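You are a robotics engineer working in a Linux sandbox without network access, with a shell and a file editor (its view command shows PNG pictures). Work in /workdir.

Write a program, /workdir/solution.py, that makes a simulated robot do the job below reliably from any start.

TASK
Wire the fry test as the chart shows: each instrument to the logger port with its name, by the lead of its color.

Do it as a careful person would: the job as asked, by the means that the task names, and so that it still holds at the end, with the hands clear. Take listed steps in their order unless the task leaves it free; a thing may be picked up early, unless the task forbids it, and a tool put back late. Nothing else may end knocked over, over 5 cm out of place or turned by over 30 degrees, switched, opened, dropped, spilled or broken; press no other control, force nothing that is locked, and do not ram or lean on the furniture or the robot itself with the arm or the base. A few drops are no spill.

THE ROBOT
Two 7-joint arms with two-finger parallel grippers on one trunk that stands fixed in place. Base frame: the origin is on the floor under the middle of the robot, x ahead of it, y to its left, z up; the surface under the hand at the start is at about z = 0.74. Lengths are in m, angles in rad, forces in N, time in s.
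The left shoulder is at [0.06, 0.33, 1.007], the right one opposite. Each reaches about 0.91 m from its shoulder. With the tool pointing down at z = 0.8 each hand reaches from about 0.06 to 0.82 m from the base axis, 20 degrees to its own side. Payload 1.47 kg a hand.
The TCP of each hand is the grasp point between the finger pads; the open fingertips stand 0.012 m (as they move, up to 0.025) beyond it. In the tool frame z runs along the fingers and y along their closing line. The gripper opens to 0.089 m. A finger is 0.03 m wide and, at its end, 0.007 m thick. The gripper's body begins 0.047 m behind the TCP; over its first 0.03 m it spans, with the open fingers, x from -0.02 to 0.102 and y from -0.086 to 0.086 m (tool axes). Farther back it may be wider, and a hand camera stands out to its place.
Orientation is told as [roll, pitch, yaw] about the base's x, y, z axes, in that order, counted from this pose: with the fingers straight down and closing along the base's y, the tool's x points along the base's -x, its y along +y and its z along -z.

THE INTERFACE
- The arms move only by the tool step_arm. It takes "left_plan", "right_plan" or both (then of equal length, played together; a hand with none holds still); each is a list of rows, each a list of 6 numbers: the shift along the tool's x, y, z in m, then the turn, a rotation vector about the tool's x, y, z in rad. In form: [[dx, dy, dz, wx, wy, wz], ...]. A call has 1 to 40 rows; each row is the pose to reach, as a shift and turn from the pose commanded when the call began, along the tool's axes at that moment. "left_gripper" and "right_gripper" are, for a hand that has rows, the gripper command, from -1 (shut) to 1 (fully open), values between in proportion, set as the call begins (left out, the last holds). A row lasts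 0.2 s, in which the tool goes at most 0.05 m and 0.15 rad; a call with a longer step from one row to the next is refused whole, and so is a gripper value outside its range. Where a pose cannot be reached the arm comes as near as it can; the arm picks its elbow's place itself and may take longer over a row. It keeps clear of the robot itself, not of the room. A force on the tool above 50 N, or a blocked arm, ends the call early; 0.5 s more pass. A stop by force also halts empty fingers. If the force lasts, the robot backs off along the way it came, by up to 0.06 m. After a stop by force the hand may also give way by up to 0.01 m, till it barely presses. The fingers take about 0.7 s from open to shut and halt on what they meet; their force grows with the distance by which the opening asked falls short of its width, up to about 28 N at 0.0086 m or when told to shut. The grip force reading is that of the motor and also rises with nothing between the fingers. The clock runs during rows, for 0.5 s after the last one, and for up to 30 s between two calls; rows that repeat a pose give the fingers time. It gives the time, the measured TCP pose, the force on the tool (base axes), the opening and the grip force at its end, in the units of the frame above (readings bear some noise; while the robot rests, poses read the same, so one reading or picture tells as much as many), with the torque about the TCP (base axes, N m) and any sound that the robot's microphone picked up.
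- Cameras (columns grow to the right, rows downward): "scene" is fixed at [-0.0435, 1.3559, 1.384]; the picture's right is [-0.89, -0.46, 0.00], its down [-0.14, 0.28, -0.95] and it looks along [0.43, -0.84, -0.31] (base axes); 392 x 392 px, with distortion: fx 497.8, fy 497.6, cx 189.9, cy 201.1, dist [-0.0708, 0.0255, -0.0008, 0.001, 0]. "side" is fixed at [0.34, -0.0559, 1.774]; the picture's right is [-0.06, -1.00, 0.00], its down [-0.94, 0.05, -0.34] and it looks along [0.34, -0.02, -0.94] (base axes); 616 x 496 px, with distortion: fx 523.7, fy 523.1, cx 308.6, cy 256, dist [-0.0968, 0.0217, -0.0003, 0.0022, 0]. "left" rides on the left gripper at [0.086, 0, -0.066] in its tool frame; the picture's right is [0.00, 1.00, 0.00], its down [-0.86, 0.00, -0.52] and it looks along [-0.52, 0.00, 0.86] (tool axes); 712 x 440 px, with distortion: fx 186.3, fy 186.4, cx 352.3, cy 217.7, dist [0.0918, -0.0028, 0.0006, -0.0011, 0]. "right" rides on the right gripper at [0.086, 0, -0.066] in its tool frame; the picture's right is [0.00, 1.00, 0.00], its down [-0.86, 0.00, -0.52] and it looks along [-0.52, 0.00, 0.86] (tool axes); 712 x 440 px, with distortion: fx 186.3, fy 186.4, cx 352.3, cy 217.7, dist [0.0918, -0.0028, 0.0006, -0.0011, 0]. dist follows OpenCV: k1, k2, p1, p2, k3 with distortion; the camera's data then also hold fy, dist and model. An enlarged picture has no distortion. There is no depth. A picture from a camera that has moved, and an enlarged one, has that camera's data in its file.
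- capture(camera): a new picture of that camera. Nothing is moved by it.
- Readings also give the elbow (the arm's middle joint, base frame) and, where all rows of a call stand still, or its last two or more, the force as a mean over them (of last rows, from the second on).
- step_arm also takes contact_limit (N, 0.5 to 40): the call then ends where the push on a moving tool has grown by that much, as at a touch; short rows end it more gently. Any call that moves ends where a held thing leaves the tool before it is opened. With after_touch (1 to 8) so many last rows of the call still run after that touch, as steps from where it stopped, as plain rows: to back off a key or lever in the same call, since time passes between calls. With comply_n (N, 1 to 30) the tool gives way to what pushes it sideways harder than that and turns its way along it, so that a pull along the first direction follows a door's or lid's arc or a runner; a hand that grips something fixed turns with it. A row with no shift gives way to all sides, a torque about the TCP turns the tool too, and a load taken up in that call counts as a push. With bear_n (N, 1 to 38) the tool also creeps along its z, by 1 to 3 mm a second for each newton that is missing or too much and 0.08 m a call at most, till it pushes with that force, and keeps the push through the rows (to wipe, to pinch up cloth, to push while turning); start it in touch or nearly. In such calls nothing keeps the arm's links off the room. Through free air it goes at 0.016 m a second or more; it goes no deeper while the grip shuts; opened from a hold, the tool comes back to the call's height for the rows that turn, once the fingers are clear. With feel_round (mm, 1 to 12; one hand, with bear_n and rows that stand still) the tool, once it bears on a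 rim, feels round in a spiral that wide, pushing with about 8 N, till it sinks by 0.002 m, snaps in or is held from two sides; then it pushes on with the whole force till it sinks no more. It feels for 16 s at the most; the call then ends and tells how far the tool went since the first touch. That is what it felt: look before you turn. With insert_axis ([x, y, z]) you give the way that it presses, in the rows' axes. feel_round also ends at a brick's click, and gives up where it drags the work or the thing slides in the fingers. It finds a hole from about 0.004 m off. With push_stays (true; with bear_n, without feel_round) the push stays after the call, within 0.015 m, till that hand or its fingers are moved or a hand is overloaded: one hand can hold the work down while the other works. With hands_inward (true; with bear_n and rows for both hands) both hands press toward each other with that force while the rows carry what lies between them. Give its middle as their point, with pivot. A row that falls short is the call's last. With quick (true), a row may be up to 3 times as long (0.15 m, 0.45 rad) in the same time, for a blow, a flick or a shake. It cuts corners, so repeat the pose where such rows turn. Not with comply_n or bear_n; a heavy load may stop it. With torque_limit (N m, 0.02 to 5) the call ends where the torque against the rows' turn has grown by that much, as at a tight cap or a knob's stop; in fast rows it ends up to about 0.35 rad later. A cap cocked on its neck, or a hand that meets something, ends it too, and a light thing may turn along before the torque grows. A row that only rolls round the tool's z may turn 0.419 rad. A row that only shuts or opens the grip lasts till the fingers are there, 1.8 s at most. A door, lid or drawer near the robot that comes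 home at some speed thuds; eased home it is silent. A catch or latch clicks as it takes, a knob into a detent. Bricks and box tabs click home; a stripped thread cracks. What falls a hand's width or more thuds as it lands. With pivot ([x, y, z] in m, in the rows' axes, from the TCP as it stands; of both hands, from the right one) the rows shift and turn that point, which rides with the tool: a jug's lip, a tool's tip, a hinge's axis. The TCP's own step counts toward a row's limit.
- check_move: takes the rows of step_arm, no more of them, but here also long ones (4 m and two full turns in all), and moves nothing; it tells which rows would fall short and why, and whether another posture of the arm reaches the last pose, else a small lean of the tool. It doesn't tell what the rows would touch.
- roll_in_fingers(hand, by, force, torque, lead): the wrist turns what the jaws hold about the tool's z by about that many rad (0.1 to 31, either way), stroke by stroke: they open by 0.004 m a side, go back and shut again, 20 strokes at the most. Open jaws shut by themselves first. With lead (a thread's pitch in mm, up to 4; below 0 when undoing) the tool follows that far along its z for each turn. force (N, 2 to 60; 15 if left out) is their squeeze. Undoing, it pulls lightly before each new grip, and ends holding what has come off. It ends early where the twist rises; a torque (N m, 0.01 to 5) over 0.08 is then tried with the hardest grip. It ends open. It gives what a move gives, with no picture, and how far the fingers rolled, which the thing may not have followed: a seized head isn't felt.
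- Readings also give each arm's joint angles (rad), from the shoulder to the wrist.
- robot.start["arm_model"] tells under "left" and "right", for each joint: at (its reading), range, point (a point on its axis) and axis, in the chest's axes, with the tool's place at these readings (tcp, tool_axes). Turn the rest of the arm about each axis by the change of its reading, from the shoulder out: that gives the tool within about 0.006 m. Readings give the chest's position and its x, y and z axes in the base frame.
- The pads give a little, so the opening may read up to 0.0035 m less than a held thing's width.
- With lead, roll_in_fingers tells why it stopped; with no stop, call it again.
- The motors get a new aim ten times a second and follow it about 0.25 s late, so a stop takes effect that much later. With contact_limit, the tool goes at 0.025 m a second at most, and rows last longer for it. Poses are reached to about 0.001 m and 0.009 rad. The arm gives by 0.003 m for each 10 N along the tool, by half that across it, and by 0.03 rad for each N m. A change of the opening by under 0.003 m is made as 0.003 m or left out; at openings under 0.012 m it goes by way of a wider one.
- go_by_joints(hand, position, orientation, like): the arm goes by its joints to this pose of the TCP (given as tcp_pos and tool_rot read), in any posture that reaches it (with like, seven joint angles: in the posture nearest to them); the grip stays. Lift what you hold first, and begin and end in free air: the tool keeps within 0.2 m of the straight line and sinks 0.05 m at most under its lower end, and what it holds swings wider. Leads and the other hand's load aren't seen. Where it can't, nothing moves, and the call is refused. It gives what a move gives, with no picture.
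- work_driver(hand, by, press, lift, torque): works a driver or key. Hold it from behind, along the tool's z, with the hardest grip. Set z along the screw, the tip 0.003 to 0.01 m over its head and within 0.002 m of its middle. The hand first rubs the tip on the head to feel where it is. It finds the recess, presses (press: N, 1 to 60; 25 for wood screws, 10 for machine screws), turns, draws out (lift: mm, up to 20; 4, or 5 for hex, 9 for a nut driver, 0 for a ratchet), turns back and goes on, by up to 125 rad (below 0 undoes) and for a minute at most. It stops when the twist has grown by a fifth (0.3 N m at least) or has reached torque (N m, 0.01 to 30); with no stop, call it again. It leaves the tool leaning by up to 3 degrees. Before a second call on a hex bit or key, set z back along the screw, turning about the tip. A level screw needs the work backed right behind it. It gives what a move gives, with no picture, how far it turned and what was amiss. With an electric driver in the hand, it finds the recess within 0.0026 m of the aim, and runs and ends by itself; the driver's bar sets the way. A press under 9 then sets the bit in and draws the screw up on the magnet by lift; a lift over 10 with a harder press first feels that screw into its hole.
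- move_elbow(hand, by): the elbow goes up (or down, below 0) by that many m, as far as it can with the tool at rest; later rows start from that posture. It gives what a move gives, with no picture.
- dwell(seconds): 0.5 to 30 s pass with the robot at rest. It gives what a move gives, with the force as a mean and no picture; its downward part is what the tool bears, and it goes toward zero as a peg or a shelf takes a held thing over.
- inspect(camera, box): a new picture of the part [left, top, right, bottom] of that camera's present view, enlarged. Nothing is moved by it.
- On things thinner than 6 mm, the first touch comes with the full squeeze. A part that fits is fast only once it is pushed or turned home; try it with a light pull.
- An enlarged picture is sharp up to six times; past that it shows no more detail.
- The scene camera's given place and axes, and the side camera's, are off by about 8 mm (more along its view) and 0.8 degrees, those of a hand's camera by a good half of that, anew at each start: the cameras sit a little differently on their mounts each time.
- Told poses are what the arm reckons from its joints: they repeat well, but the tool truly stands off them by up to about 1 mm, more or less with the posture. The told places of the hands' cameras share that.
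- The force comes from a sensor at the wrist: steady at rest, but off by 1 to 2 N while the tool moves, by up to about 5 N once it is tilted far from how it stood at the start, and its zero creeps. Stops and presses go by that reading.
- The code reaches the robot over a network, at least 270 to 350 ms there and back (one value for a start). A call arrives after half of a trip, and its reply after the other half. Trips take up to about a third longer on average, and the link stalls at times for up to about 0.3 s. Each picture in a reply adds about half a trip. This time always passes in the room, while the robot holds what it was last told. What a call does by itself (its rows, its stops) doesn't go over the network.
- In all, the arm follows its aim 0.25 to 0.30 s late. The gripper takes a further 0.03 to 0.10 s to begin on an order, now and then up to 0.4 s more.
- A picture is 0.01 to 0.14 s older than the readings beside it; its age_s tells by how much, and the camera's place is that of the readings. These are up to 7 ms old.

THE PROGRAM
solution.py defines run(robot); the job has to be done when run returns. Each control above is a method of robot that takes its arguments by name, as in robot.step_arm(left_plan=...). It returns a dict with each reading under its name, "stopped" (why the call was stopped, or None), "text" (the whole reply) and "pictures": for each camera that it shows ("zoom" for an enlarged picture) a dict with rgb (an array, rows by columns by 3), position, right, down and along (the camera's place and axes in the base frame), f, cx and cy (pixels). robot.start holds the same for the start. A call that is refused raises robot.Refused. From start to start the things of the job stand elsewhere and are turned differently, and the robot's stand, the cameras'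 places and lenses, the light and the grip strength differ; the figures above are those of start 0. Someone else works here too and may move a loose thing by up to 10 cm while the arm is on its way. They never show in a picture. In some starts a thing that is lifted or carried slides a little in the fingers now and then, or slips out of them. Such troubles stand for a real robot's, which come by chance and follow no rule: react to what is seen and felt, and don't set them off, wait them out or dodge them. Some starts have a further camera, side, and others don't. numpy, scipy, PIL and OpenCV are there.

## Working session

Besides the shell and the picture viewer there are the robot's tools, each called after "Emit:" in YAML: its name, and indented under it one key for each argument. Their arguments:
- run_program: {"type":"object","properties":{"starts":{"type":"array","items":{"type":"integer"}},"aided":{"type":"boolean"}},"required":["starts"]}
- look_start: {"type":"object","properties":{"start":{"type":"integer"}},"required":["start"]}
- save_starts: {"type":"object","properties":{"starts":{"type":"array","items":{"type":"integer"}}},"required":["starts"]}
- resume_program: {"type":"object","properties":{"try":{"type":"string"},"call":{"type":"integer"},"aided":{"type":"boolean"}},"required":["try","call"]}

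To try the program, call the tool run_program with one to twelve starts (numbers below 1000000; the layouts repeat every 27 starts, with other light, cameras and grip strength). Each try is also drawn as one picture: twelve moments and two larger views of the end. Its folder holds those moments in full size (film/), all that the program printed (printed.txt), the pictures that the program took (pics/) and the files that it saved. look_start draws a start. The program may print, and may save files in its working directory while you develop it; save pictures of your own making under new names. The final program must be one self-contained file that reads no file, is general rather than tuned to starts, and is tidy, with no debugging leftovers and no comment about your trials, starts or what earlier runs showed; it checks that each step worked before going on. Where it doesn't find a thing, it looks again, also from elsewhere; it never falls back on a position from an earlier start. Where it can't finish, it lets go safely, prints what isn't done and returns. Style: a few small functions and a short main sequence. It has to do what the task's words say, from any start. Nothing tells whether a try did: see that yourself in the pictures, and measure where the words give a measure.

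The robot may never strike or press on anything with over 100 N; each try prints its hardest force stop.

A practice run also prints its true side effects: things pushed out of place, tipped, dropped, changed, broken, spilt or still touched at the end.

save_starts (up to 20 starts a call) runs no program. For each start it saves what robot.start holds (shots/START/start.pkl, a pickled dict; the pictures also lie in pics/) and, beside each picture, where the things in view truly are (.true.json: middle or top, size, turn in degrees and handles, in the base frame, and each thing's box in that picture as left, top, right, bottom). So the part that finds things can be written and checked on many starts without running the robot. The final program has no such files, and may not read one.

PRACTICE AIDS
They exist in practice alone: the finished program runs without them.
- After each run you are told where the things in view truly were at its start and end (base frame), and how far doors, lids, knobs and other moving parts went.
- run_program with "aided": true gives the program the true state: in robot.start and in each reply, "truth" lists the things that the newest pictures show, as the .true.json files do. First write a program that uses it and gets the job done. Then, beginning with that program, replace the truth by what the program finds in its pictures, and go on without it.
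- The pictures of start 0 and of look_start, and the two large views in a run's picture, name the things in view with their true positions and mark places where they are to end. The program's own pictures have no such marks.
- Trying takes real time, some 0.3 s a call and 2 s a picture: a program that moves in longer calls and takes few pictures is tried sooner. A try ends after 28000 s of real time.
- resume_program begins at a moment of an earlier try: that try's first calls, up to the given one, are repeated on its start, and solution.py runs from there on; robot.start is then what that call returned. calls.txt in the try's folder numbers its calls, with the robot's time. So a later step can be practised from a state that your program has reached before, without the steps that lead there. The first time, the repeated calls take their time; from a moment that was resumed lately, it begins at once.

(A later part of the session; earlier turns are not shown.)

View /workdir/v/a.png

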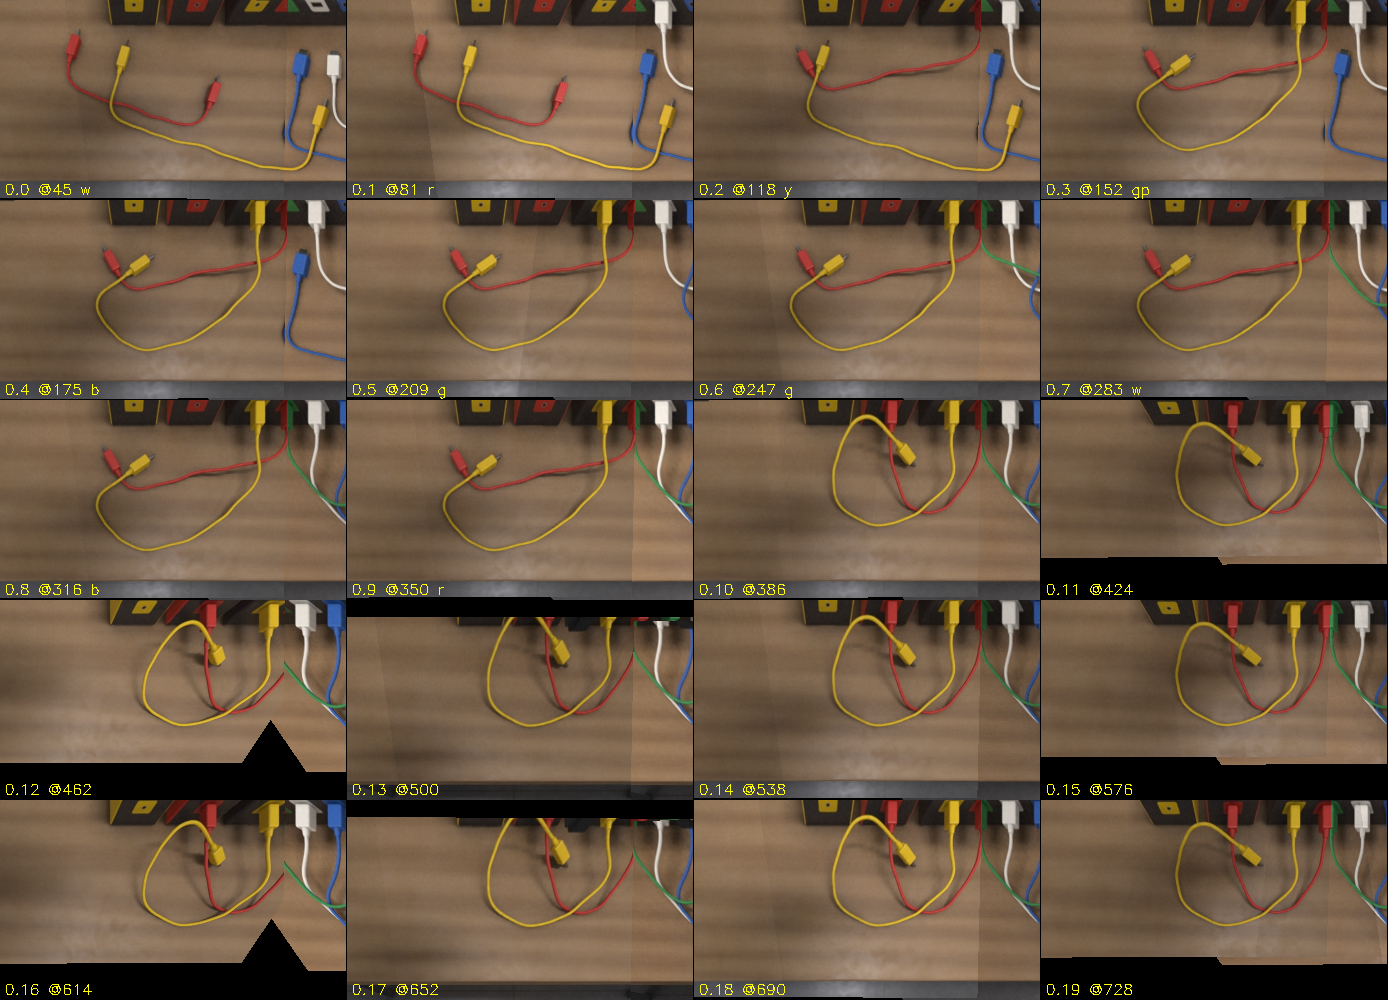

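```bash
cd /workdir && ls && wc -l src/* && cat build.sh seg.sh && ls runs 2>/dev/null | tail -5
```

```text
__pycache__
ba0.py
build.sh
col.py
ed.py
kin.py
lg.sh
lib0.py
meas.py
mkvis.sh
mos.py
old
picks.py
pics
rec.py
runs
seg.sh
shots
show.py
sm.py
solution.py
src
start0
t_det.py
t_dim.py
t_fit.py
t_hand.py
t_inh.py
t_inh2.py
t_inh3.py
t_mask.py
t_plan.py
t_push.py
t_sock.py
t_tab.py
t_tq.py
v
vis.py
   73 src/a_head.py
   59 src/b_view.py
  109 src/c_sockets.py
   89 src/d_arm.py
  185 src/e_plugs.py
   48 src/f_look.py
  108 src/g_hand.py
   57 src/h_insert.py
  122 src/i_plan.py
   94 src/j_main.py
   39 src/z_debug.py
  983 total
#!/bin/bash
# usage: build.sh part...   (concatenates src parts into solution.py)
cd /workdir; for p in "$@"; do cat src/$p*.py; done > solution.py; python3 -m py_compile solution.py
#!/bin/bash
# seg.sh run start from to [all]  : log lines between call numbers
awk -v a=$3 -v b=$4 -v all="$5" '/^[0-9]/{n=$1} n>=a && n<=b && (all!="" || /^(--|##)/) {print (/^[0-9]/?"":n), $0}' /workdir/runs/$1_start$2/log.txt | sed 's/  */ /g; s/_plan//; s/step_arm //; s/-- //; s/\[ /[/g' | cut -c1-${W:-170}
011_start3
011_start4
011_start5
011_start6
011_start7
```

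```bash
cd /workdir && cat src/a_* src/b_* src/c_* src/d_*
```

```text
"""Wire the fry test: both plugs of each lead go into the two sockets of its colour."""
from dataclasses import dataclass, replace
from itertools import product

import cv2
import numpy as np
from scipy import ndimage
from scipy.optimize import least_squares
from scipy.spatial.transform import Rotation

COLOURS = ("yellow", "red", "green", "white", "blue")
WOOD_RGB = np.array([130.0, 105.0, 82.0])   # the table top under neutral light
TABLE_HEIGHT = 0.74                         # roughly; the sockets tell it better
AHEAD, LEFT, UP = np.eye(3)

# Plugs and sockets (m). A plug's axes are: along its pin, to its side, up.
BODY_LENGTH, BODY_EDGE, CONE_LENGTH, CORD_RADIUS = 0.030, 0.002, 0.010, 0.002
PATCH_SIZE, SOCKET_HEIGHT = (0.026, 0.022), 0.0358


@dataclass(frozen=True)
class Shape:
    width: float
    height: float
    pin: float
    hole: tuple


ROUND, FLAT = Shape(0.013, 0.013, 0.014, (0.005, 0.005)), Shape(0.018, 0.011, 0.009, (0.0135, 0.006))
SHAPES = dict(zip(COLOURS, (ROUND, ROUND, ROUND, FLAT, FLAT)))


# ------------------------------------------------------------------ geometry

def turned(roll=0.0, pitch=0.0, yaw=0.0):
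    return Rotation.from_euler("xyz", [roll, pitch, yaw]).as_matrix()


def wrapped(angle):
    return (angle + np.pi) % (2 * np.pi) - np.pi


@dataclass
class Pose:
    pos: np.ndarray
    rot: np.ndarray

    def __matmul__(self, other):
        return Pose(self.at(other.pos), self.rot @ other.rot)

    def at(self, points):
        """Points given in this pose's axes, in the outer frame."""
        return self.pos + np.asarray(points) @ self.rot.T

    def inverse(self):
        return Pose(-self.pos @ self.rot, self.rot.T)

    def shifted(self, by):
        return Pose(self.pos + by, self.rot)

    def nudged(self, step):
        """This pose after a shift and a turn (six numbers) along its own axes."""
        return self @ Pose(np.asarray(step[:3]), Rotation.from_rotvec(step[3:]).as_matrix())

    def step_to(self, other):
        step = self.inverse() @ other
        return np.r_[step.pos, Rotation.from_matrix(step.rot).as_rotvec()]

    @property
    def yaw(self):
        return np.arctan2(self.rot[1, 0], self.rot[0, 0])


# ------------------------------------------------------------------ pictures

def told_camera(picture):
    axes = np.array([picture["right"], picture["down"], picture["along"]]).T
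    return Pose(np.array(picture["position"]), Rotation.from_matrix(axes).as_matrix())


class View:
    """An enlarged (so undistorted) picture of a hand's camera, its colours balanced."""

    def __init__(self, picture, arm):
        self.arm = arm
        self.told = told_camera(picture)
        self.f = picture["f"]
        self.centre = np.array([picture["cx"], picture["cy"]])
        self.rgb = cv2.GaussianBlur(picture["rgb"].astype(np.float32), (0, 0), 0.7) * arm.balance
        self.camera = self.told.nudged(arm.mount_error)

    def project(self, points, camera=None):
        seen = (camera or self.camera).inverse().at(points)
        return seen[..., :2] / seen[..., 2:] * self.f + self.centre

    def on_plane(self, pixels, point, normal):
        flat = (np.atleast_2d(pixels) - self.centre) / self.f
        rays = np.c_[flat, np.ones(len(flat))] @ self.camera.rot.T
        return self.camera.pos + rays * ((point - self.camera.pos) @ normal / (rays @ normal))[:, None]

    def scale(self, point):
        """Pixels to the metre at that point."""
        return self.f / self.camera.inverse().at(point)[2]

    def shows(self, pixels):
        return np.all((pixels > 2) & (pixels < np.array(self.rgb.shape[1::-1]) - 3), axis=-1)

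    def sample(self, pixels):
        pixels = pixels.astype(np.float32)
        return cv2.remap(self.rgb, pixels[..., 0], pixels[..., 1], cv2.INTER_LINEAR, borderMode=cv2.BORDER_REPLICATE)


def colour_balance(pictures):
    """Gains that give the table top, which fills most of these pictures, its known hue."""
    wood = np.median(np.concatenate([p["rgb"].reshape(-1, 3) for p in pictures]), axis=0)
    gains = WOOD_RGB / wood
    return (gains / gains.mean()).astype(np.float32)


def colour_masks(rgb, white_level):
    hue, sat, val = cv2.split(cv2.cvtColor(rgb, cv2.COLOR_RGB2HSV))
    lit = val > 0.25 * white_level
    return {
        "yellow": lit & (hue > 37) & (hue < 66) & (sat > 0.55),
        "red": lit & ((hue < 12) | (hue > 335)) & (sat > 0.45),
        "green": lit & (hue > 90) & (hue < 185) & (sat > 0.28),
        "blue": lit & (hue > 200) & (hue < 250) & (sat > 0.40),
        "white": (val > white_level) & (sat < 0.15),
        "wood": lit & (hue > 12) & (hue < 45) & (sat > 0.2) & (sat < 0.55),
    }


# ------------------------------------------------------------------ sockets

@dataclass(eq=False)
class Socket:
    colour: str
    pose: Pose              # at the hole's mouth, x pointing in
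    filled: bool = False
    setbacks: int = 0       # how often the work on its plug has failed
    shifts: int = 0         # how often its plug has been moved on the table


def centroid(contour):
    moments = cv2.moments(contour)
    return np.array([moments["m10"], moments["m01"]]) / moments["m00"]


def pierced_patches(view, colour):
    """The contours of each patch of that colour that has a hole in it, and of the hole."""
    mask = colour_masks(view.rgb, 0.9 * np.median(view.rgb.max(axis=2)))[colour]
    contours, tree = cv2.findContours(mask.astype(np.uint8), cv2.RETR_CCOMP, cv2.CHAIN_APPROX_NONE)
    return [(contours[link[3]], hole) for hole, link in zip(contours, tree[0] if contours else ())
            if link[3] >= 0 and cv2.contourArea(hole) >= 8]


def find_holes(view):
    """(colour, pixel, rough place) of each socket in the view."""
    for colour in COLOURS:
        for patch, hole in pierced_patches(view, colour):
            pixel = centroid(hole)
            place = view.on_plane(pixel, UP * (TABLE_HEIGHT + SOCKET_HEIGHT), UP)[0]
            border = view.on_plane(patch[:, 0], place, AHEAD)[:, 1:]
            low, high = border.min(axis=0), border.max(axis=0)
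            share = cv2.contourArea(hole) / cv2.contourArea(patch)
            solid = cv2.contourArea(patch) > 0.92 * cv2.contourArea(cv2.convexHull(patch))
            if (solid and 0.02 < share < 0.35 and np.all(abs((high - low) / PATCH_SIZE - 1) < 0.25)
                    and np.linalg.norm((low + high) / 2 - place[1:]) < 0.002):
                yield colour, pixel, place


def sight_hole(view, socket):
    """Where a socket's hole is as this view has it; where it was known to be if it doesn't show."""
    known = socket.pose.pos
    for _, hole in pierced_patches(view, socket.colour):
        border = view.on_plane(hole[:, 0], known, AHEAD)
        place = view.on_plane(centroid(hole), known, AHEAD)[0]
        whole = abs(np.ptp(border, axis=0)[1:] - SHAPES[socket.colour].hole).max() < 0.002
        if whole and np.linalg.norm(place - known) < 0.003:
            return Pose(place, socket.pose.rot)
    return socket.pose


def group_holes(views):
    """The sightings (view, pixel, place) of each socket, the two best seen of each colour."""
    groups = {colour: [] for colour in COLOURS}
    for view in views:
        for colour, pixel, place in find_holes(view):
            same = [g for g in groups[colour] if np.linalg.norm(g[0][2] - place) < 0.04]
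            if same:
                same[0].append((view, pixel, place))
            else:
                groups[colour].append([(view, pixel, place)])
    return [(colour, group) for colour in COLOURS
            for group in sorted(groups[colour], key=len)[-2:] if len(group) > 1]


def adjust(groups, arms):
    """Solve for the sockets' places together with how each camera sits on its hand."""
    def misfit(unknowns):
        errors, places = unknowns[:12].reshape(2, 6), unknowns[12:].reshape(-1, 3)
        misses = [errors.ravel() / np.tile([0.004] * 3 + [0.007] * 3, 2)]
        for (_, group), place in zip(groups, places):
            for view, pixel, _ in group:
                camera = view.told.nudged(errors[arms.index(view.arm)])
                misses.append((view.project(place, camera) - pixel) / 0.7)
        return np.concatenate(misses)

    guess = np.r_[np.zeros(12), np.ravel([group[0][2] for _, group in groups])]
    best = least_squares(misfit, guess, loss="soft_l1", x_scale=0.001).x
    for arm, error in zip(arms, best[:12].reshape(2, 6)):
        arm.mount_error = error
    return best[12:].reshape(-1, 3)


class Bench:
    """The row of instruments on the table, as their sockets tell it."""

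    def __init__(self, sockets):
        self.sockets = sorted(sockets, key=lambda socket: socket.pose.pos[1])
        x, y, z = np.array([socket.pose.pos for socket in sockets]).T
        self.front, self.top = np.median(x), np.median(z) - SOCKET_HEIGHT
        self.left, self.right = y.max() + 0.03, y.min() - 0.135

    def hides(self, places, eye):
        """Which of these places the eye can't see for the instruments and the plugs in them."""
        ways = places - eye
        y = eye[1] + ways[..., 1] * (self.front - eye[0]) / np.maximum(ways[..., 0], 1e-6)
        hidden = ((places[..., 0] > self.front - 0.002) & (np.maximum(y, places[..., 1]) > self.right)
                  & (np.minimum(y, places[..., 1]) < self.left))
        passing = eye + ways * (self.top + SOCKET_HEIGHT - eye[2]) / ways[..., 2:]
        for socket in self.sockets:
            if socket.filled:
                hidden |= (passing[..., 0] > self.front - 0.045) & (abs(passing[..., 1] - socket.pose.pos[1]) < 0.014)
        return hidden

    def touches(self, points):
        x, y, z = points.T
        return bool(np.any((x > self.front - 0.002) & (y > self.right) & (y < self.left) & (z < self.top + 0.085)))


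# ------------------------------------------------------------------ arms

FINGERS_DOWN = np.diag([-1.0, 1.0, -1.0])
HAND_CAMERA = Pose(np.array([0.0866, 0.0, -0.0667]), Rotation.from_euler("YZ", [-0.543, np.pi / 2]).as_matrix())
WIDE_OPEN = 0.089
POSTURE = [0.5, 0.2, -0.2, 1.8, 0.0, 1.2, -2.75]    # elbow up, wrist free to turn outward


def tool_pose(pos, roll=0.0, pitch=0.0, yaw=0.0):
    return Pose(np.array(pos, float), turned(roll, pitch, yaw) @ FINGERS_DOWN)


class Arm:
    def __init__(self, robot, name, side):
        self.robot, self.name, self.side = robot, name, side
        self.lookout = tool_pose([0.56, 0.22 * side, 0.97])
        self.aside = tool_pose([0.50, 0.45 * side, 0.99])
        self.mount_error, self.balance = np.zeros(6), np.ones(3, np.float32)
        self.lens, self.clicks = robot.start["pictures"][name], 0
        self.heed(robot.start)

    def heed(self, reply, aim=None):
        """Take in a reply. `aim` is the commanded pose, which the next rows count from."""
        self.pose = tool_pose(reply[f"{self.name}_tcp_pos"], *reply[f"{self.name}_tool_rot"])
        self.gap = reply[f"{self.name}_finger_gap"]
        self.force = np.array(reply[f"{self.name}_contact_force"])
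        self.torque = np.array(reply[f"{self.name}_wrist_torque"])
        self.clicks += "snap" in str(reply.get("heard"))
        self.aim = aim or self.pose
        if np.linalg.norm(self.force) < 2.5:    # unloaded, the hand stands where it is commanded
            self.aim = self.aim.nudged(self.aim.step_to(self.pose) / 2)

    def rows(self, goals, pace=0.04):
        """Rows that lead in straight lines through the given poses."""
        rows, start = [], self.aim
        for goal in goals:
            step = start.step_to(goal)
            count = int(max(np.linalg.norm(step[:3]) / pace, np.linalg.norm(step[3:]) / 0.13)) + 1
            rows += [self.aim.step_to(start.nudged(step * k / count)).tolist() for k in range(1, count + 1)]
            start = goal
        return rows

    def move(self, *goals, gap=None, pace=0.04, hold=0, **options):
        """Go through the poses; tells whether the hand got there."""
        rows = self.rows(goals, pace)
        options[f"{self.name}_plan"] = rows + rows[-1:] * hold
        if gap is not None:
            options[f"{self.name}_gripper"] = 2 * gap / WIDE_OPEN - 1
        reply = self.robot.step_arm(**options)
        arrived = not reply["stopped"] and not any("out of reach" in key for key in reply)
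        self.heed(reply, goals[-1] if arrived and "bear_n" not in options else None)
        return arrived

    def settle_at(self, goal, **options):
        """Go to a pose, and again as long as the readings say that the hand is off it."""
        for _ in range(4):
            if not self.move(goal, hold=2, **options):
                return False
            if np.linalg.norm(self.pose.pos - goal.pos) < 0.0007:
                break
        return True

    def set_gap(self, gap):
        self.move(self.aim, gap=gap, hold=2)

    def reaches(self, *goals):
        rows = [self.aim.step_to(goal).tolist() for goal in goals]
        return not any("fall short" in key for key in self.robot.check_move(**{f"{self.name}_plan": rows}))

    def go_to_lookout(self):
        try:
            self.heed(self.robot.go_by_joints(hand=self.name, position=self.lookout.pos.tolist(),
                                              orientation=[0, 0, 0], like=POSTURE))
        except self.robot.Refused:
            self.move(self.lookout)

    def picture(self, box):
        return self.robot.inspect(camera=self.name, box=[float(b) for b in box])["pictures"]["zoom"]

    def look_at(self, point, zoom):
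        x, y, z = (self.pose @ HAND_CAMERA).nudged(self.mount_error).inverse().at(point)
        flat = np.array([x, y]) / z
        middle = [self.lens["cx"], self.lens["cy"]] + self.lens["f"] * flat * (1 + 0.09 * flat @ flat)
        size = np.array(self.lens["rgb"].shape[1::-1])
        half = size / zoom / 2
        middle = np.clip(middle, half, size - half)
        return View(self.picture(np.r_[middle - half, middle + half]), self)
```

```bash
cd /workdir && cat src/e_* src/f_* src/g_*
```

```text
# ------------------------------------------------------------------ plugs

# Mixes of red, green and blue in which a lead is bright, and the table and the fingers are dark.
CONTRAST = dict(zip(COLOURS, np.float32([[0.1, 0.9, -1.2], [1.0, -1.1, 0], [-0.7, 1.1, -0.3],
                                         [-0.3, 0, 1.0], [-0.6, 0, 1.0]])))
CELL = 0.002


@dataclass(eq=False)
class Plug:
    colour: str
    pose: Pose              # at the middle of the body's front face
    match: float = 0.0      # the share of its outline that the pictures bear out
    held: bool = False

    @property
    def middle(self):
        return self.pose.at([-BODY_LENGTH / 2, 0, 0])


def body_points(shape):
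    """Points on the surface of a plug's body, a box with rounded edges."""
    ways = np.array([way for way in product((-1.0, 0.0, 1.0), repeat=3) if any(way)])
    half = np.array([BODY_LENGTH, shape.width, shape.height]) / 2
    corners = np.array(list(product((-1, 1), repeat=3))) * (half - BODY_EDGE) - [half[0], 0, 0]
    return (corners[:, None] + BODY_EDGE * ways / np.linalg.norm(ways, axis=1)[:, None]).reshape(-1, 3)


def outline(view, plug, count=60):
    """Points of the body that make its outline in the view, and the outward normals there."""
    points = body_points(SHAPES[plug.colour])
    pixels = view.project(plug.pose.at(points))
    ring = cv2.convexHull(pixels.astype(np.float32), returnPoints=False).ravel()
    ring = np.r_[ring, ring[0]]
    sides = np.diff(pixels[ring], axis=0)
    ends = np.r_[0, np.cumsum(np.linalg.norm(sides, axis=1))]
    places = (np.arange(count) + 0.5) / count * ends[-1]
    sides = sides[np.searchsorted(ends, places) - 1]
    normals = np.c_[sides[:, 1], -sides[:, 0]] / np.linalg.norm(sides, axis=1)[:, None]
    points = np.array([np.interp(places, ends, column) for column in points[ring].T]).T
    cord = view.project(plug.pose.at(np.outer(np.linspace(-0.030, -0.050, 12), [1, 0, 0])))
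    from_cord = np.linalg.norm(view.project(plug.pose.at(points))[:, None] - cord, axis=2).min(axis=1)
    bare = from_cord > 0.0045 * view.scale(plug.middle)
    if plug.held:           # the pads mirror the plug, which hides where its sides end
        bare &= (points[:, 0] < -0.027) | (normals[:, 1] > 0.9)
    return points[bare], normals[bare]


def find_edges(view, plug, reach):
    """For points of the outline: the pixel within reach (m) where the plug's colour ends, and how clearly."""
    points, normals = outline(view, plug)
    pixels, scale = view.project(plug.pose.at(points)), view.scale(plug.middle)
    half = max(reach * scale, 2.0) + 1
    offsets = np.arange(-half, half + 0.25, 0.5)
    lines = pixels[:, None] + normals[:, None] * offsets[:, None]
    along = normals[:, None, ::-1] * [-1, 1] * 0.0003 * scale
    profile = sum(view.sample(lines + k * along) for k in (-1, 0, 1)) @ CONTRAST[plug.colour] / 3
    drop = -ndimage.gaussian_filter1d(profile, 2.0, axis=1, order=1, mode="nearest")
    peak = np.argmax(drop * np.exp(-0.5 * (offsets / half) ** 2), axis=1)
    near = np.clip(drop, 1e-6, None) ** 2 * (abs(offsets - offsets[peak, None]) <= 1.5)
    found = pixels + normals * (near @ offsets / near.sum(axis=1).clip(1e-20))[:, None]
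    level = np.median(view.sample(pixels[None] - normals * 0.002 * scale) @ CONTRAST[plug.colour])
    clearness = np.clip(drop[np.arange(len(peak)), peak] / (0.04 * max(level, 20)), 0, 1)
    return points, normals / scale, found, clearness * view.shows(pixels)


def fit_plug(views, guess, spread, reach=0.004):
    """Move a plug's model till its outline lies on the pictures' edges.

    `spread` tells how far, as a shift and a turn about the middle, it is likely to be from the guess.
    """
    to_middle = np.array([BODY_LENGTH / 2, 0, 0, 0, 0, 0])
    step, plug = np.zeros(6), guess

    def posed(step):
        return guess.pose.nudged(step - to_middle).nudged(to_middle)

    def misses(step):
        pose = posed(step)
        return np.concatenate([np.sum((view.project(pose.at(points)) - found) * normals, axis=1)
                               for view, (points, normals, found, _) in zip(views, edges)])

    def misfit(step):
        miss = misses(step) / np.maximum(reach / 4, 0.0002)
        return np.r_[weights * miss / np.sqrt(1 + miss ** 2), step / spread]

    for reach in reach * np.array([1, 0.7, 0.5, 0.3, 0.2, 0.15]):
        edges = [find_edges(view, plug, reach) for view in views]
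        weights = np.concatenate([clearness for *_, clearness in edges])
        step = least_squares(misfit, step, x_scale=spread, max_nfev=12).x
        plug = replace(guess, pose=posed(step))
    close = abs(misses(step)) < max(0.0005, 1 / views[0].scale(plug.middle))
    plug.match = float(np.mean(close & (weights > 0.5)))
    return plug


def fit_lying(views, guess, reach):
    """The best fit of a loose plug from a few starts along it; flat on the table unless a tilt fits clearly better."""
    level = Pose(guess.middle, turned(yaw=guess.pose.yaw)).nudged([BODY_LENGTH / 2, 0, 0, 0, 0, 0])
    flat, tilted = (max((fit_plug(views, replace(guess, pose=pose.nudged([along, 0, 0, 0, 0, 0])), spread, reach)
                         for along in (0, -0.006, 0.006)), key=lambda plug: plug.match)
                    for pose, spread in ((level, [0.01, 0.01, 0.001, 0.04, 0.015, 0.3]),
                                         (guess.pose, [0.01, 0.01, 0.006, 0.15, 0.12, 0.3])))
    return tilted if tilted.match > flat.match + 0.08 else flat


def right_way_round(view, plug):
    """The plug, turned end for end if the view shows the cord at its front."""
    back, front = view.sample(view.project(plug.pose.at([[[-0.041, 0, 0], [0.011, 0, 0]]])))[0] @ CONTRAST[plug.colour]
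    body = view.sample(view.project(plug.middle[None, None]))[0, 0] @ CONTRAST[plug.colour]
    if front - back > 0.4 * body:
        return replace(plug, pose=plug.pose.nudged([-BODY_LENGTH, 0, 0, 0, 0, np.pi]))
    return plug


def plug_in_socket(view, socket):
    """The plug that the view shows in a socket, home or not; None if there is none."""
    spread = [0.005, 0.001, 0.001, 0.05, 0.05, 0.05]
    plug = max((fit_plug([view], Plug(socket.colour, socket.pose.shifted(-out * AHEAD)), spread, 0.003)
                for out in (0, 0.005, 0.010)), key=lambda plug: plug.match)
    tip = plug.pose.at([SHAPES[socket.colour].pin, 0, 0]) - socket.pose.pos
    log("seat", socket.colour, fmt(socket.pose.step_to(plug.pose)), round(plug.match, 2))
    return plug if plug.match > 0.5 and tip[0] > 0 and np.linalg.norm(tip[1:]) < 0.004 else None


class TableMap:
    """The table from above, at the height of a lying plug, pieced together from several views."""

    def __init__(self, views, bench):
        xs = bench.front + np.arange(-0.32, 0.14, CELL)
        ys = np.arange(bench.right - 0.25, bench.left + 0.35, CELL)
        self.places = np.stack(np.meshgrid(xs, ys, [bench.top + 0.006], indexing="ij"), axis=-1)[:, :, 0]
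        self.views, self.source = views, np.full(self.places.shape[:2], -1)
        rgb, nearest = np.zeros(self.places.shape, np.float32), np.full(self.source.shape, np.inf)
        for index, view in enumerate(views):
            pixels = view.project(self.places)
            distance = np.linalg.norm(self.places - view.camera.pos, axis=2)
            better = view.shows(pixels) & (distance < nearest) & ~bench.hides(self.places, view.camera.pos)
            rgb[better], nearest[better], self.source[better] = view.sample(pixels)[better], distance[better], index
        wood = cv2.medianBlur(rgb.max(axis=2).clip(0, 255).astype(np.uint8), 41)
        self.masks = colour_masks(rgb, np.maximum(wood, 0.6 * np.median(wood[self.source >= 0])))
        self.edge = xs[np.argmax(self.masks["wood"].sum(axis=1) > 0.5 * self.masks["wood"].sum(axis=1).max())]
        self.masks = {colour: self.masks[colour] & (self.places[..., 0] > self.edge) for colour in COLOURS}

    def others(self, colour):
        """The places that the other leads take up."""
        return self.places[np.any([mask for other, mask in self.masks.items() if other != colour], axis=0)]

    def crossing(self, plug):
        """How far from a plug its cord runs under another lead, and that lead's colour."""
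        parts, _ = ndimage.label(self.masks[plug.colour], np.ones((3, 3)))
        distance = np.linalg.norm(self.places - plug.middle, axis=2)
        own = (parts == parts.flat[np.where(parts > 0, distance, np.inf).argmin()])
        end = self.places.reshape(-1, 3)[np.where(own, distance, 0).argmax()]
        there = np.linalg.norm(self.places - end, axis=2) < 0.007
        over = [colour for colour, mask in self.masks.items() if colour != plug.colour and np.any(mask & there)]
        return (np.linalg.norm(end - plug.middle), over[0]) if over else (np.inf, None)

    def plugs(self, colour, count):
        """Up to so many plugs of that colour that lie loose."""
        mask = self.masks[colour].astype(np.float32)
        thick = ndimage.grey_opening(ndimage.grey_closing(mask, 3), 4)
        yaws = np.linspace(-np.pi, np.pi, 24, endpoint=False)
        scores = np.array([cv2.filter2D(thick, -1, body) + cv2.filter2D(mask, -1, cord)
                           for body, cord in (plug_template(SHAPES[colour], yaw) for yaw in yaws)])
        found = []
        while count and scores.max() > 0.45 and len(found) < count + 3:
            k, i, j = np.unravel_index(scores.argmax(), scores.shape)
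            pose = Pose(self.places[i, j], turned(yaw=yaws[k])).nudged([BODY_LENGTH / 2, 0, 0, 0, 0, 0])
            plug = fit_plug([self.views[self.source[i, j]]], Plug(colour, pose), [0.01, 0.01, 0.001, 0.05, 0.05, 0.3])
            found.append((scores[k, i, j] + plug.match / 2, plug))
            scores[:, np.linalg.norm(self.places - self.places[i, j], axis=2) < 0.025] = 0
        return [plug for score, plug in sorted(found, key=lambda pair: -pair[0])[:count] if score > 0.7]


def plug_template(shape, yaw):
    """Filters that answer to a plug's body with nothing round it, and to the cord at its back."""
    x, y = np.mgrid[-19:20, -19:20] * CELL
    along, across = x * np.cos(yaw) + y * np.sin(yaw), abs(y * np.cos(yaw) - x * np.sin(yaw))
    outside = np.maximum(abs(along) - BODY_LENGTH / 2, across - shape.width / 2)
    body, cord = outside < 0, (along < -0.020) & (along > -0.036) & (across < 0.003)
    around = (outside > 0.005) & (outside < 0.012) & ((along > 0) | (across > 0.008))
    return np.float32(0.8 * body / body.sum() - around / around.sum()), np.float32(0.2 * cord / cord.sum())


# ------------------------------------------------------------------ looking round

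SURVEY_BOXES = ([100, 80, 380, 270], [330, 80, 610, 270])
# Views of the sockets: how far out along the row, then roll, pitch and yaw of the left hand.
SOCKET_VIEWS = ((0.9, 0, -0.45, 0), (0.75, 0, -0.1, 0), (0.75, -0.35, -0.3, 0),
                (0.55, 0.35, -0.3, 0), (0.35, 0, -0.3, 0.6), (0.1, 0, -0.45, 0))


def survey(arms, shift=(0, 0, 0)):
    """Pictures of the whole table from both hands."""
    for arm in arms:
        arm.move(arm.lookout.shifted(np.multiply(shift, [1, arm.side, 1])), gap=WIDE_OPEN, hold=1)
    return [View(arm.picture(box), arm) for arm in arms for box in SURVEY_BOXES]


def view_sockets(arm, rough, distance):
    """Views of this arm's half of the row of sockets, from all sides."""
    end = arm.side * np.max(arm.side * rough[:, 1])
    for share, roll, pitch, yaw in SOCKET_VIEWS:
        target = np.median(rough, axis=0) * [1, 0, 1] + LEFT * share * end
        tool = tool_pose(target, roll * arm.side, pitch, yaw * arm.side)
        arm.move(tool.shifted(target - (tool @ HAND_CAMERA).at([0, 0, distance])), hold=1)
        yield arm.look_at(target, 2)
    arm.move(arm.lookout)


def find_bench(arms):
    """Find the sockets, and with them how the cameras sit and what they make of colours."""
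    for arm in arms:
        arm.go_to_lookout()
    for arm in arms:
        arm.balance = colour_balance([arm.picture(box) for box in SURVEY_BOXES])
    views, groups = [], []
    for shift, distance in (((0, 0, 0), 0.19), ((0.05, 0.05, 0), 0.22), ((-0.04, 0.1, 0), 0.25)):
        views += survey(arms, shift)
        rough = np.array([place for view in views for _, _, place in find_holes(view)])
        for arm, other in (arms, arms[::-1]) if len(rough) else ():
            other.move(other.aside)
            views += view_sockets(arm, rough, distance)
        groups = group_holes(views)
        if len(groups) == 2 * len(COLOURS):
            break
    if not groups:
        return None
    places = adjust(groups, arms)
    return Bench([Socket(colour, Pose(place, np.eye(3))) for (colour, _), place in zip(groups, places)])


# ------------------------------------------------------------------ handling a plug

GRIP_PITCH = -0.3           # the hand leans back, to reach the sockets and to stay off the instruments
GRIP_BEHIND = 0.0245        # from the body's front face back to the TCP
GRIP_HEIGHT = 0.0302        # from the body's underside up to the TCP
STANDOFF = 0.055            # a carried plug's face keeps about so far from the instruments
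FINGERTIPS = np.array([[x, y, 0.0254] for x in (-0.015, 0.015) for y in (-0.018, 0.018)])
HAND_OUTLINE = np.r_[FINGERTIPS, [[x, y, z] for x, half, z in (
    (-0.015, 0.03, -0.01), (0.015, 0.03, -0.01), (-0.02, 0.05, -0.047), (0.02, 0.05, -0.047), (0.102, 0.025, -0.047))
    for y in (-half, half)]]


class Setback(Exception):
    """A step didn't work; the hand is to let go and the table is to be looked at anew."""


def grip_pose(plug, bench, twist):
    """The hand's pose to take a plug.

    Twisted a little, the closing fingers turn the plug to suit; by half a turn, they take it back to front.
    """
    lean = np.cos(plug.pose.yaw + twist) if abs(twist) > np.pi / 2 else 1
    rise = GRIP_HEIGHT - SHAPES[plug.colour].height / 2
    about_middle = Pose(AHEAD * -BODY_LENGTH / 2, turned(yaw=twist))
    grip = plug.pose @ about_middle @ tool_pose([(BODY_LENGTH / 2 - GRIP_BEHIND) * lean, 0, rise], pitch=GRIP_PITCH * lean)
    return grip.shifted(UP * max(0, bench.top + 0.0012 - grip.at(FINGERTIPS)[:, 2].min()))


def grip_gap(colour, twist=0.0):
    """An opening with a little room on both sides of a plug, so that the fingers fit between its neighbours."""
    return SHAPES[colour].width + 0.009 + BODY_LENGTH * abs(np.sin(twist))


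def squared(held):
    """A plug's pose in the hand once the pads have centred it and turned it parallel to them."""
    axis = held.rot[:, 0] * [1, 0, 1] / np.hypot(held.rot[0, 0], held.rot[2, 0])
    side = LEFT * np.sign(held.rot[1, 1])
    middle = held.at(AHEAD * -BODY_LENGTH / 2) * [1, 0, 1]
    return Pose(middle + axis * BODY_LENGTH / 2, np.c_[axis, side, np.cross(axis, side)])


def close_in(arm, plug, bench, twist):
    """Bring the hand over a plug in two steps, with a look from each; tells how the plug lies."""
    views = []
    for back, height, reach in ((0.04, 0.08, 0.007), (0, 0.045, 0.004)):
        above = grip_pose(plug, bench, twist).nudged([-back, 0, -height, 0, 0, 0])
        arm.move(above, gap=grip_gap(plug.colour, twist), hold=1)
        views.append(arm.look_at(plug.middle, 4))
        seen = fit_lying(views, plug, reach)
        log("look", fmt(plug.pose.step_to(seen.pose)), round(seen.match, 2))
        plug = seen
        if plug.match < 0.5 or right_way_round(views[-1], plug) is not plug:
            raise Setback("the plug isn't as it was seen")
    return plug


def pick(arm, plug, bench, twist):
    """Take a plug; tells its pose in the hand."""
    plug = close_in(arm, plug, bench, twist)
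    grip = grip_pose(plug, bench, twist)
    arm.settle_at(grip.nudged([0, 0, -0.045, 0, 0, 0]))
    arm.move(grip, pace=0.005, hold=1, contact_limit=5)
    log("down", fmt(grip.step_to(arm.pose)), arm.force)
    if np.linalg.norm(arm.pose.pos - grip.pos) > 0.005:
        raise Setback("something is in the fingers' way")
    arm.set_gap(0)
    if abs(arm.gap - SHAPES[plug.colour].width) > (0.008 if 0.3 < abs(twist) < 3 else 0.002):
        raise Setback(f"the fingers haven't got the plug {arm.gap}")
    return squared(arm.pose.inverse() @ plug.pose)


def carry(arm, goal, height, bench):
    """Lift the hand to that height above the table and bring it over the goal, well off the instruments."""
    lifted = arm.aim.nudged([0, 0, -0.015, 0, 0, 0])
    clear = Pose(np.r_[min(lifted.pos[0], max(goal.pos[0], bench.front - 0.07)), lifted.pos[1], bench.top + height], lifted.rot)
    if not arm.move(lifted, clear, goal.shifted(UP * (clear.pos[2] - goal.pos[2])), pace=0.02, contact_limit=10):
        raise Setback("the plug didn't come along")


def look_in_hand(arm, colour, held):
    """A view of the plug in the fingers, and its pose in the hand as that shows it."""
    guess = Plug(colour, arm.pose @ held, held=True)
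    view = arm.look_at(guess.pose.at([-0.005, 0, 0]), 5)
    # Along the line of sight the picture tells little, so only a clear slide along the fingers is believed.
    kept, slid = (fit_plug([view], guess, [along, 0.003, 0.004, 0.1, 0.1, 0.02], 0.004) for along in (0.0003, 0.003))
    seen = slid if np.linalg.norm(slid.middle - kept.middle) > 0.0035 or slid.match > kept.match + 0.1 else kept
    log("slid", fmt(guess.pose.step_to(slid.pose)), round(slid.match, 2))
    log("in hand", fmt(guess.pose.step_to(seen.pose)), round(seen.match, 2))
    if seen.match < 0.55 or arm.gap < SHAPES[colour].width - 0.002:
        raise Setback("the plug has slipped")
    return view, arm.pose.inverse() @ seen.pose


def lay_down(arm, bench):
    """Lower what the hand holds onto the table, in front of the instruments."""
    arm.move(arm.aim.shifted(AHEAD * min(0, bench.front - 0.06 - arm.aim.pos[0])), pace=0.005, contact_limit=20)
    drop = arm.aim.at(FINGERTIPS)[:, 2].min() - bench.top - 0.0015
    arm.move(arm.aim.shifted(UP * -max(drop, 0)), pace=0.005, contact_limit=4)


def let_go(arm, gap, bench):
    """Open the fingers and draw them out, back and up."""
    arm.set_gap(gap)
    clear = arm.aim.nudged([0, 0, -0.045, 0, 0, 0])
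    arm.move(clear, pace=0.015)
    arm.move(clear.shifted(UP * max(0, bench.top + 0.16 - clear.pos[2])))
```

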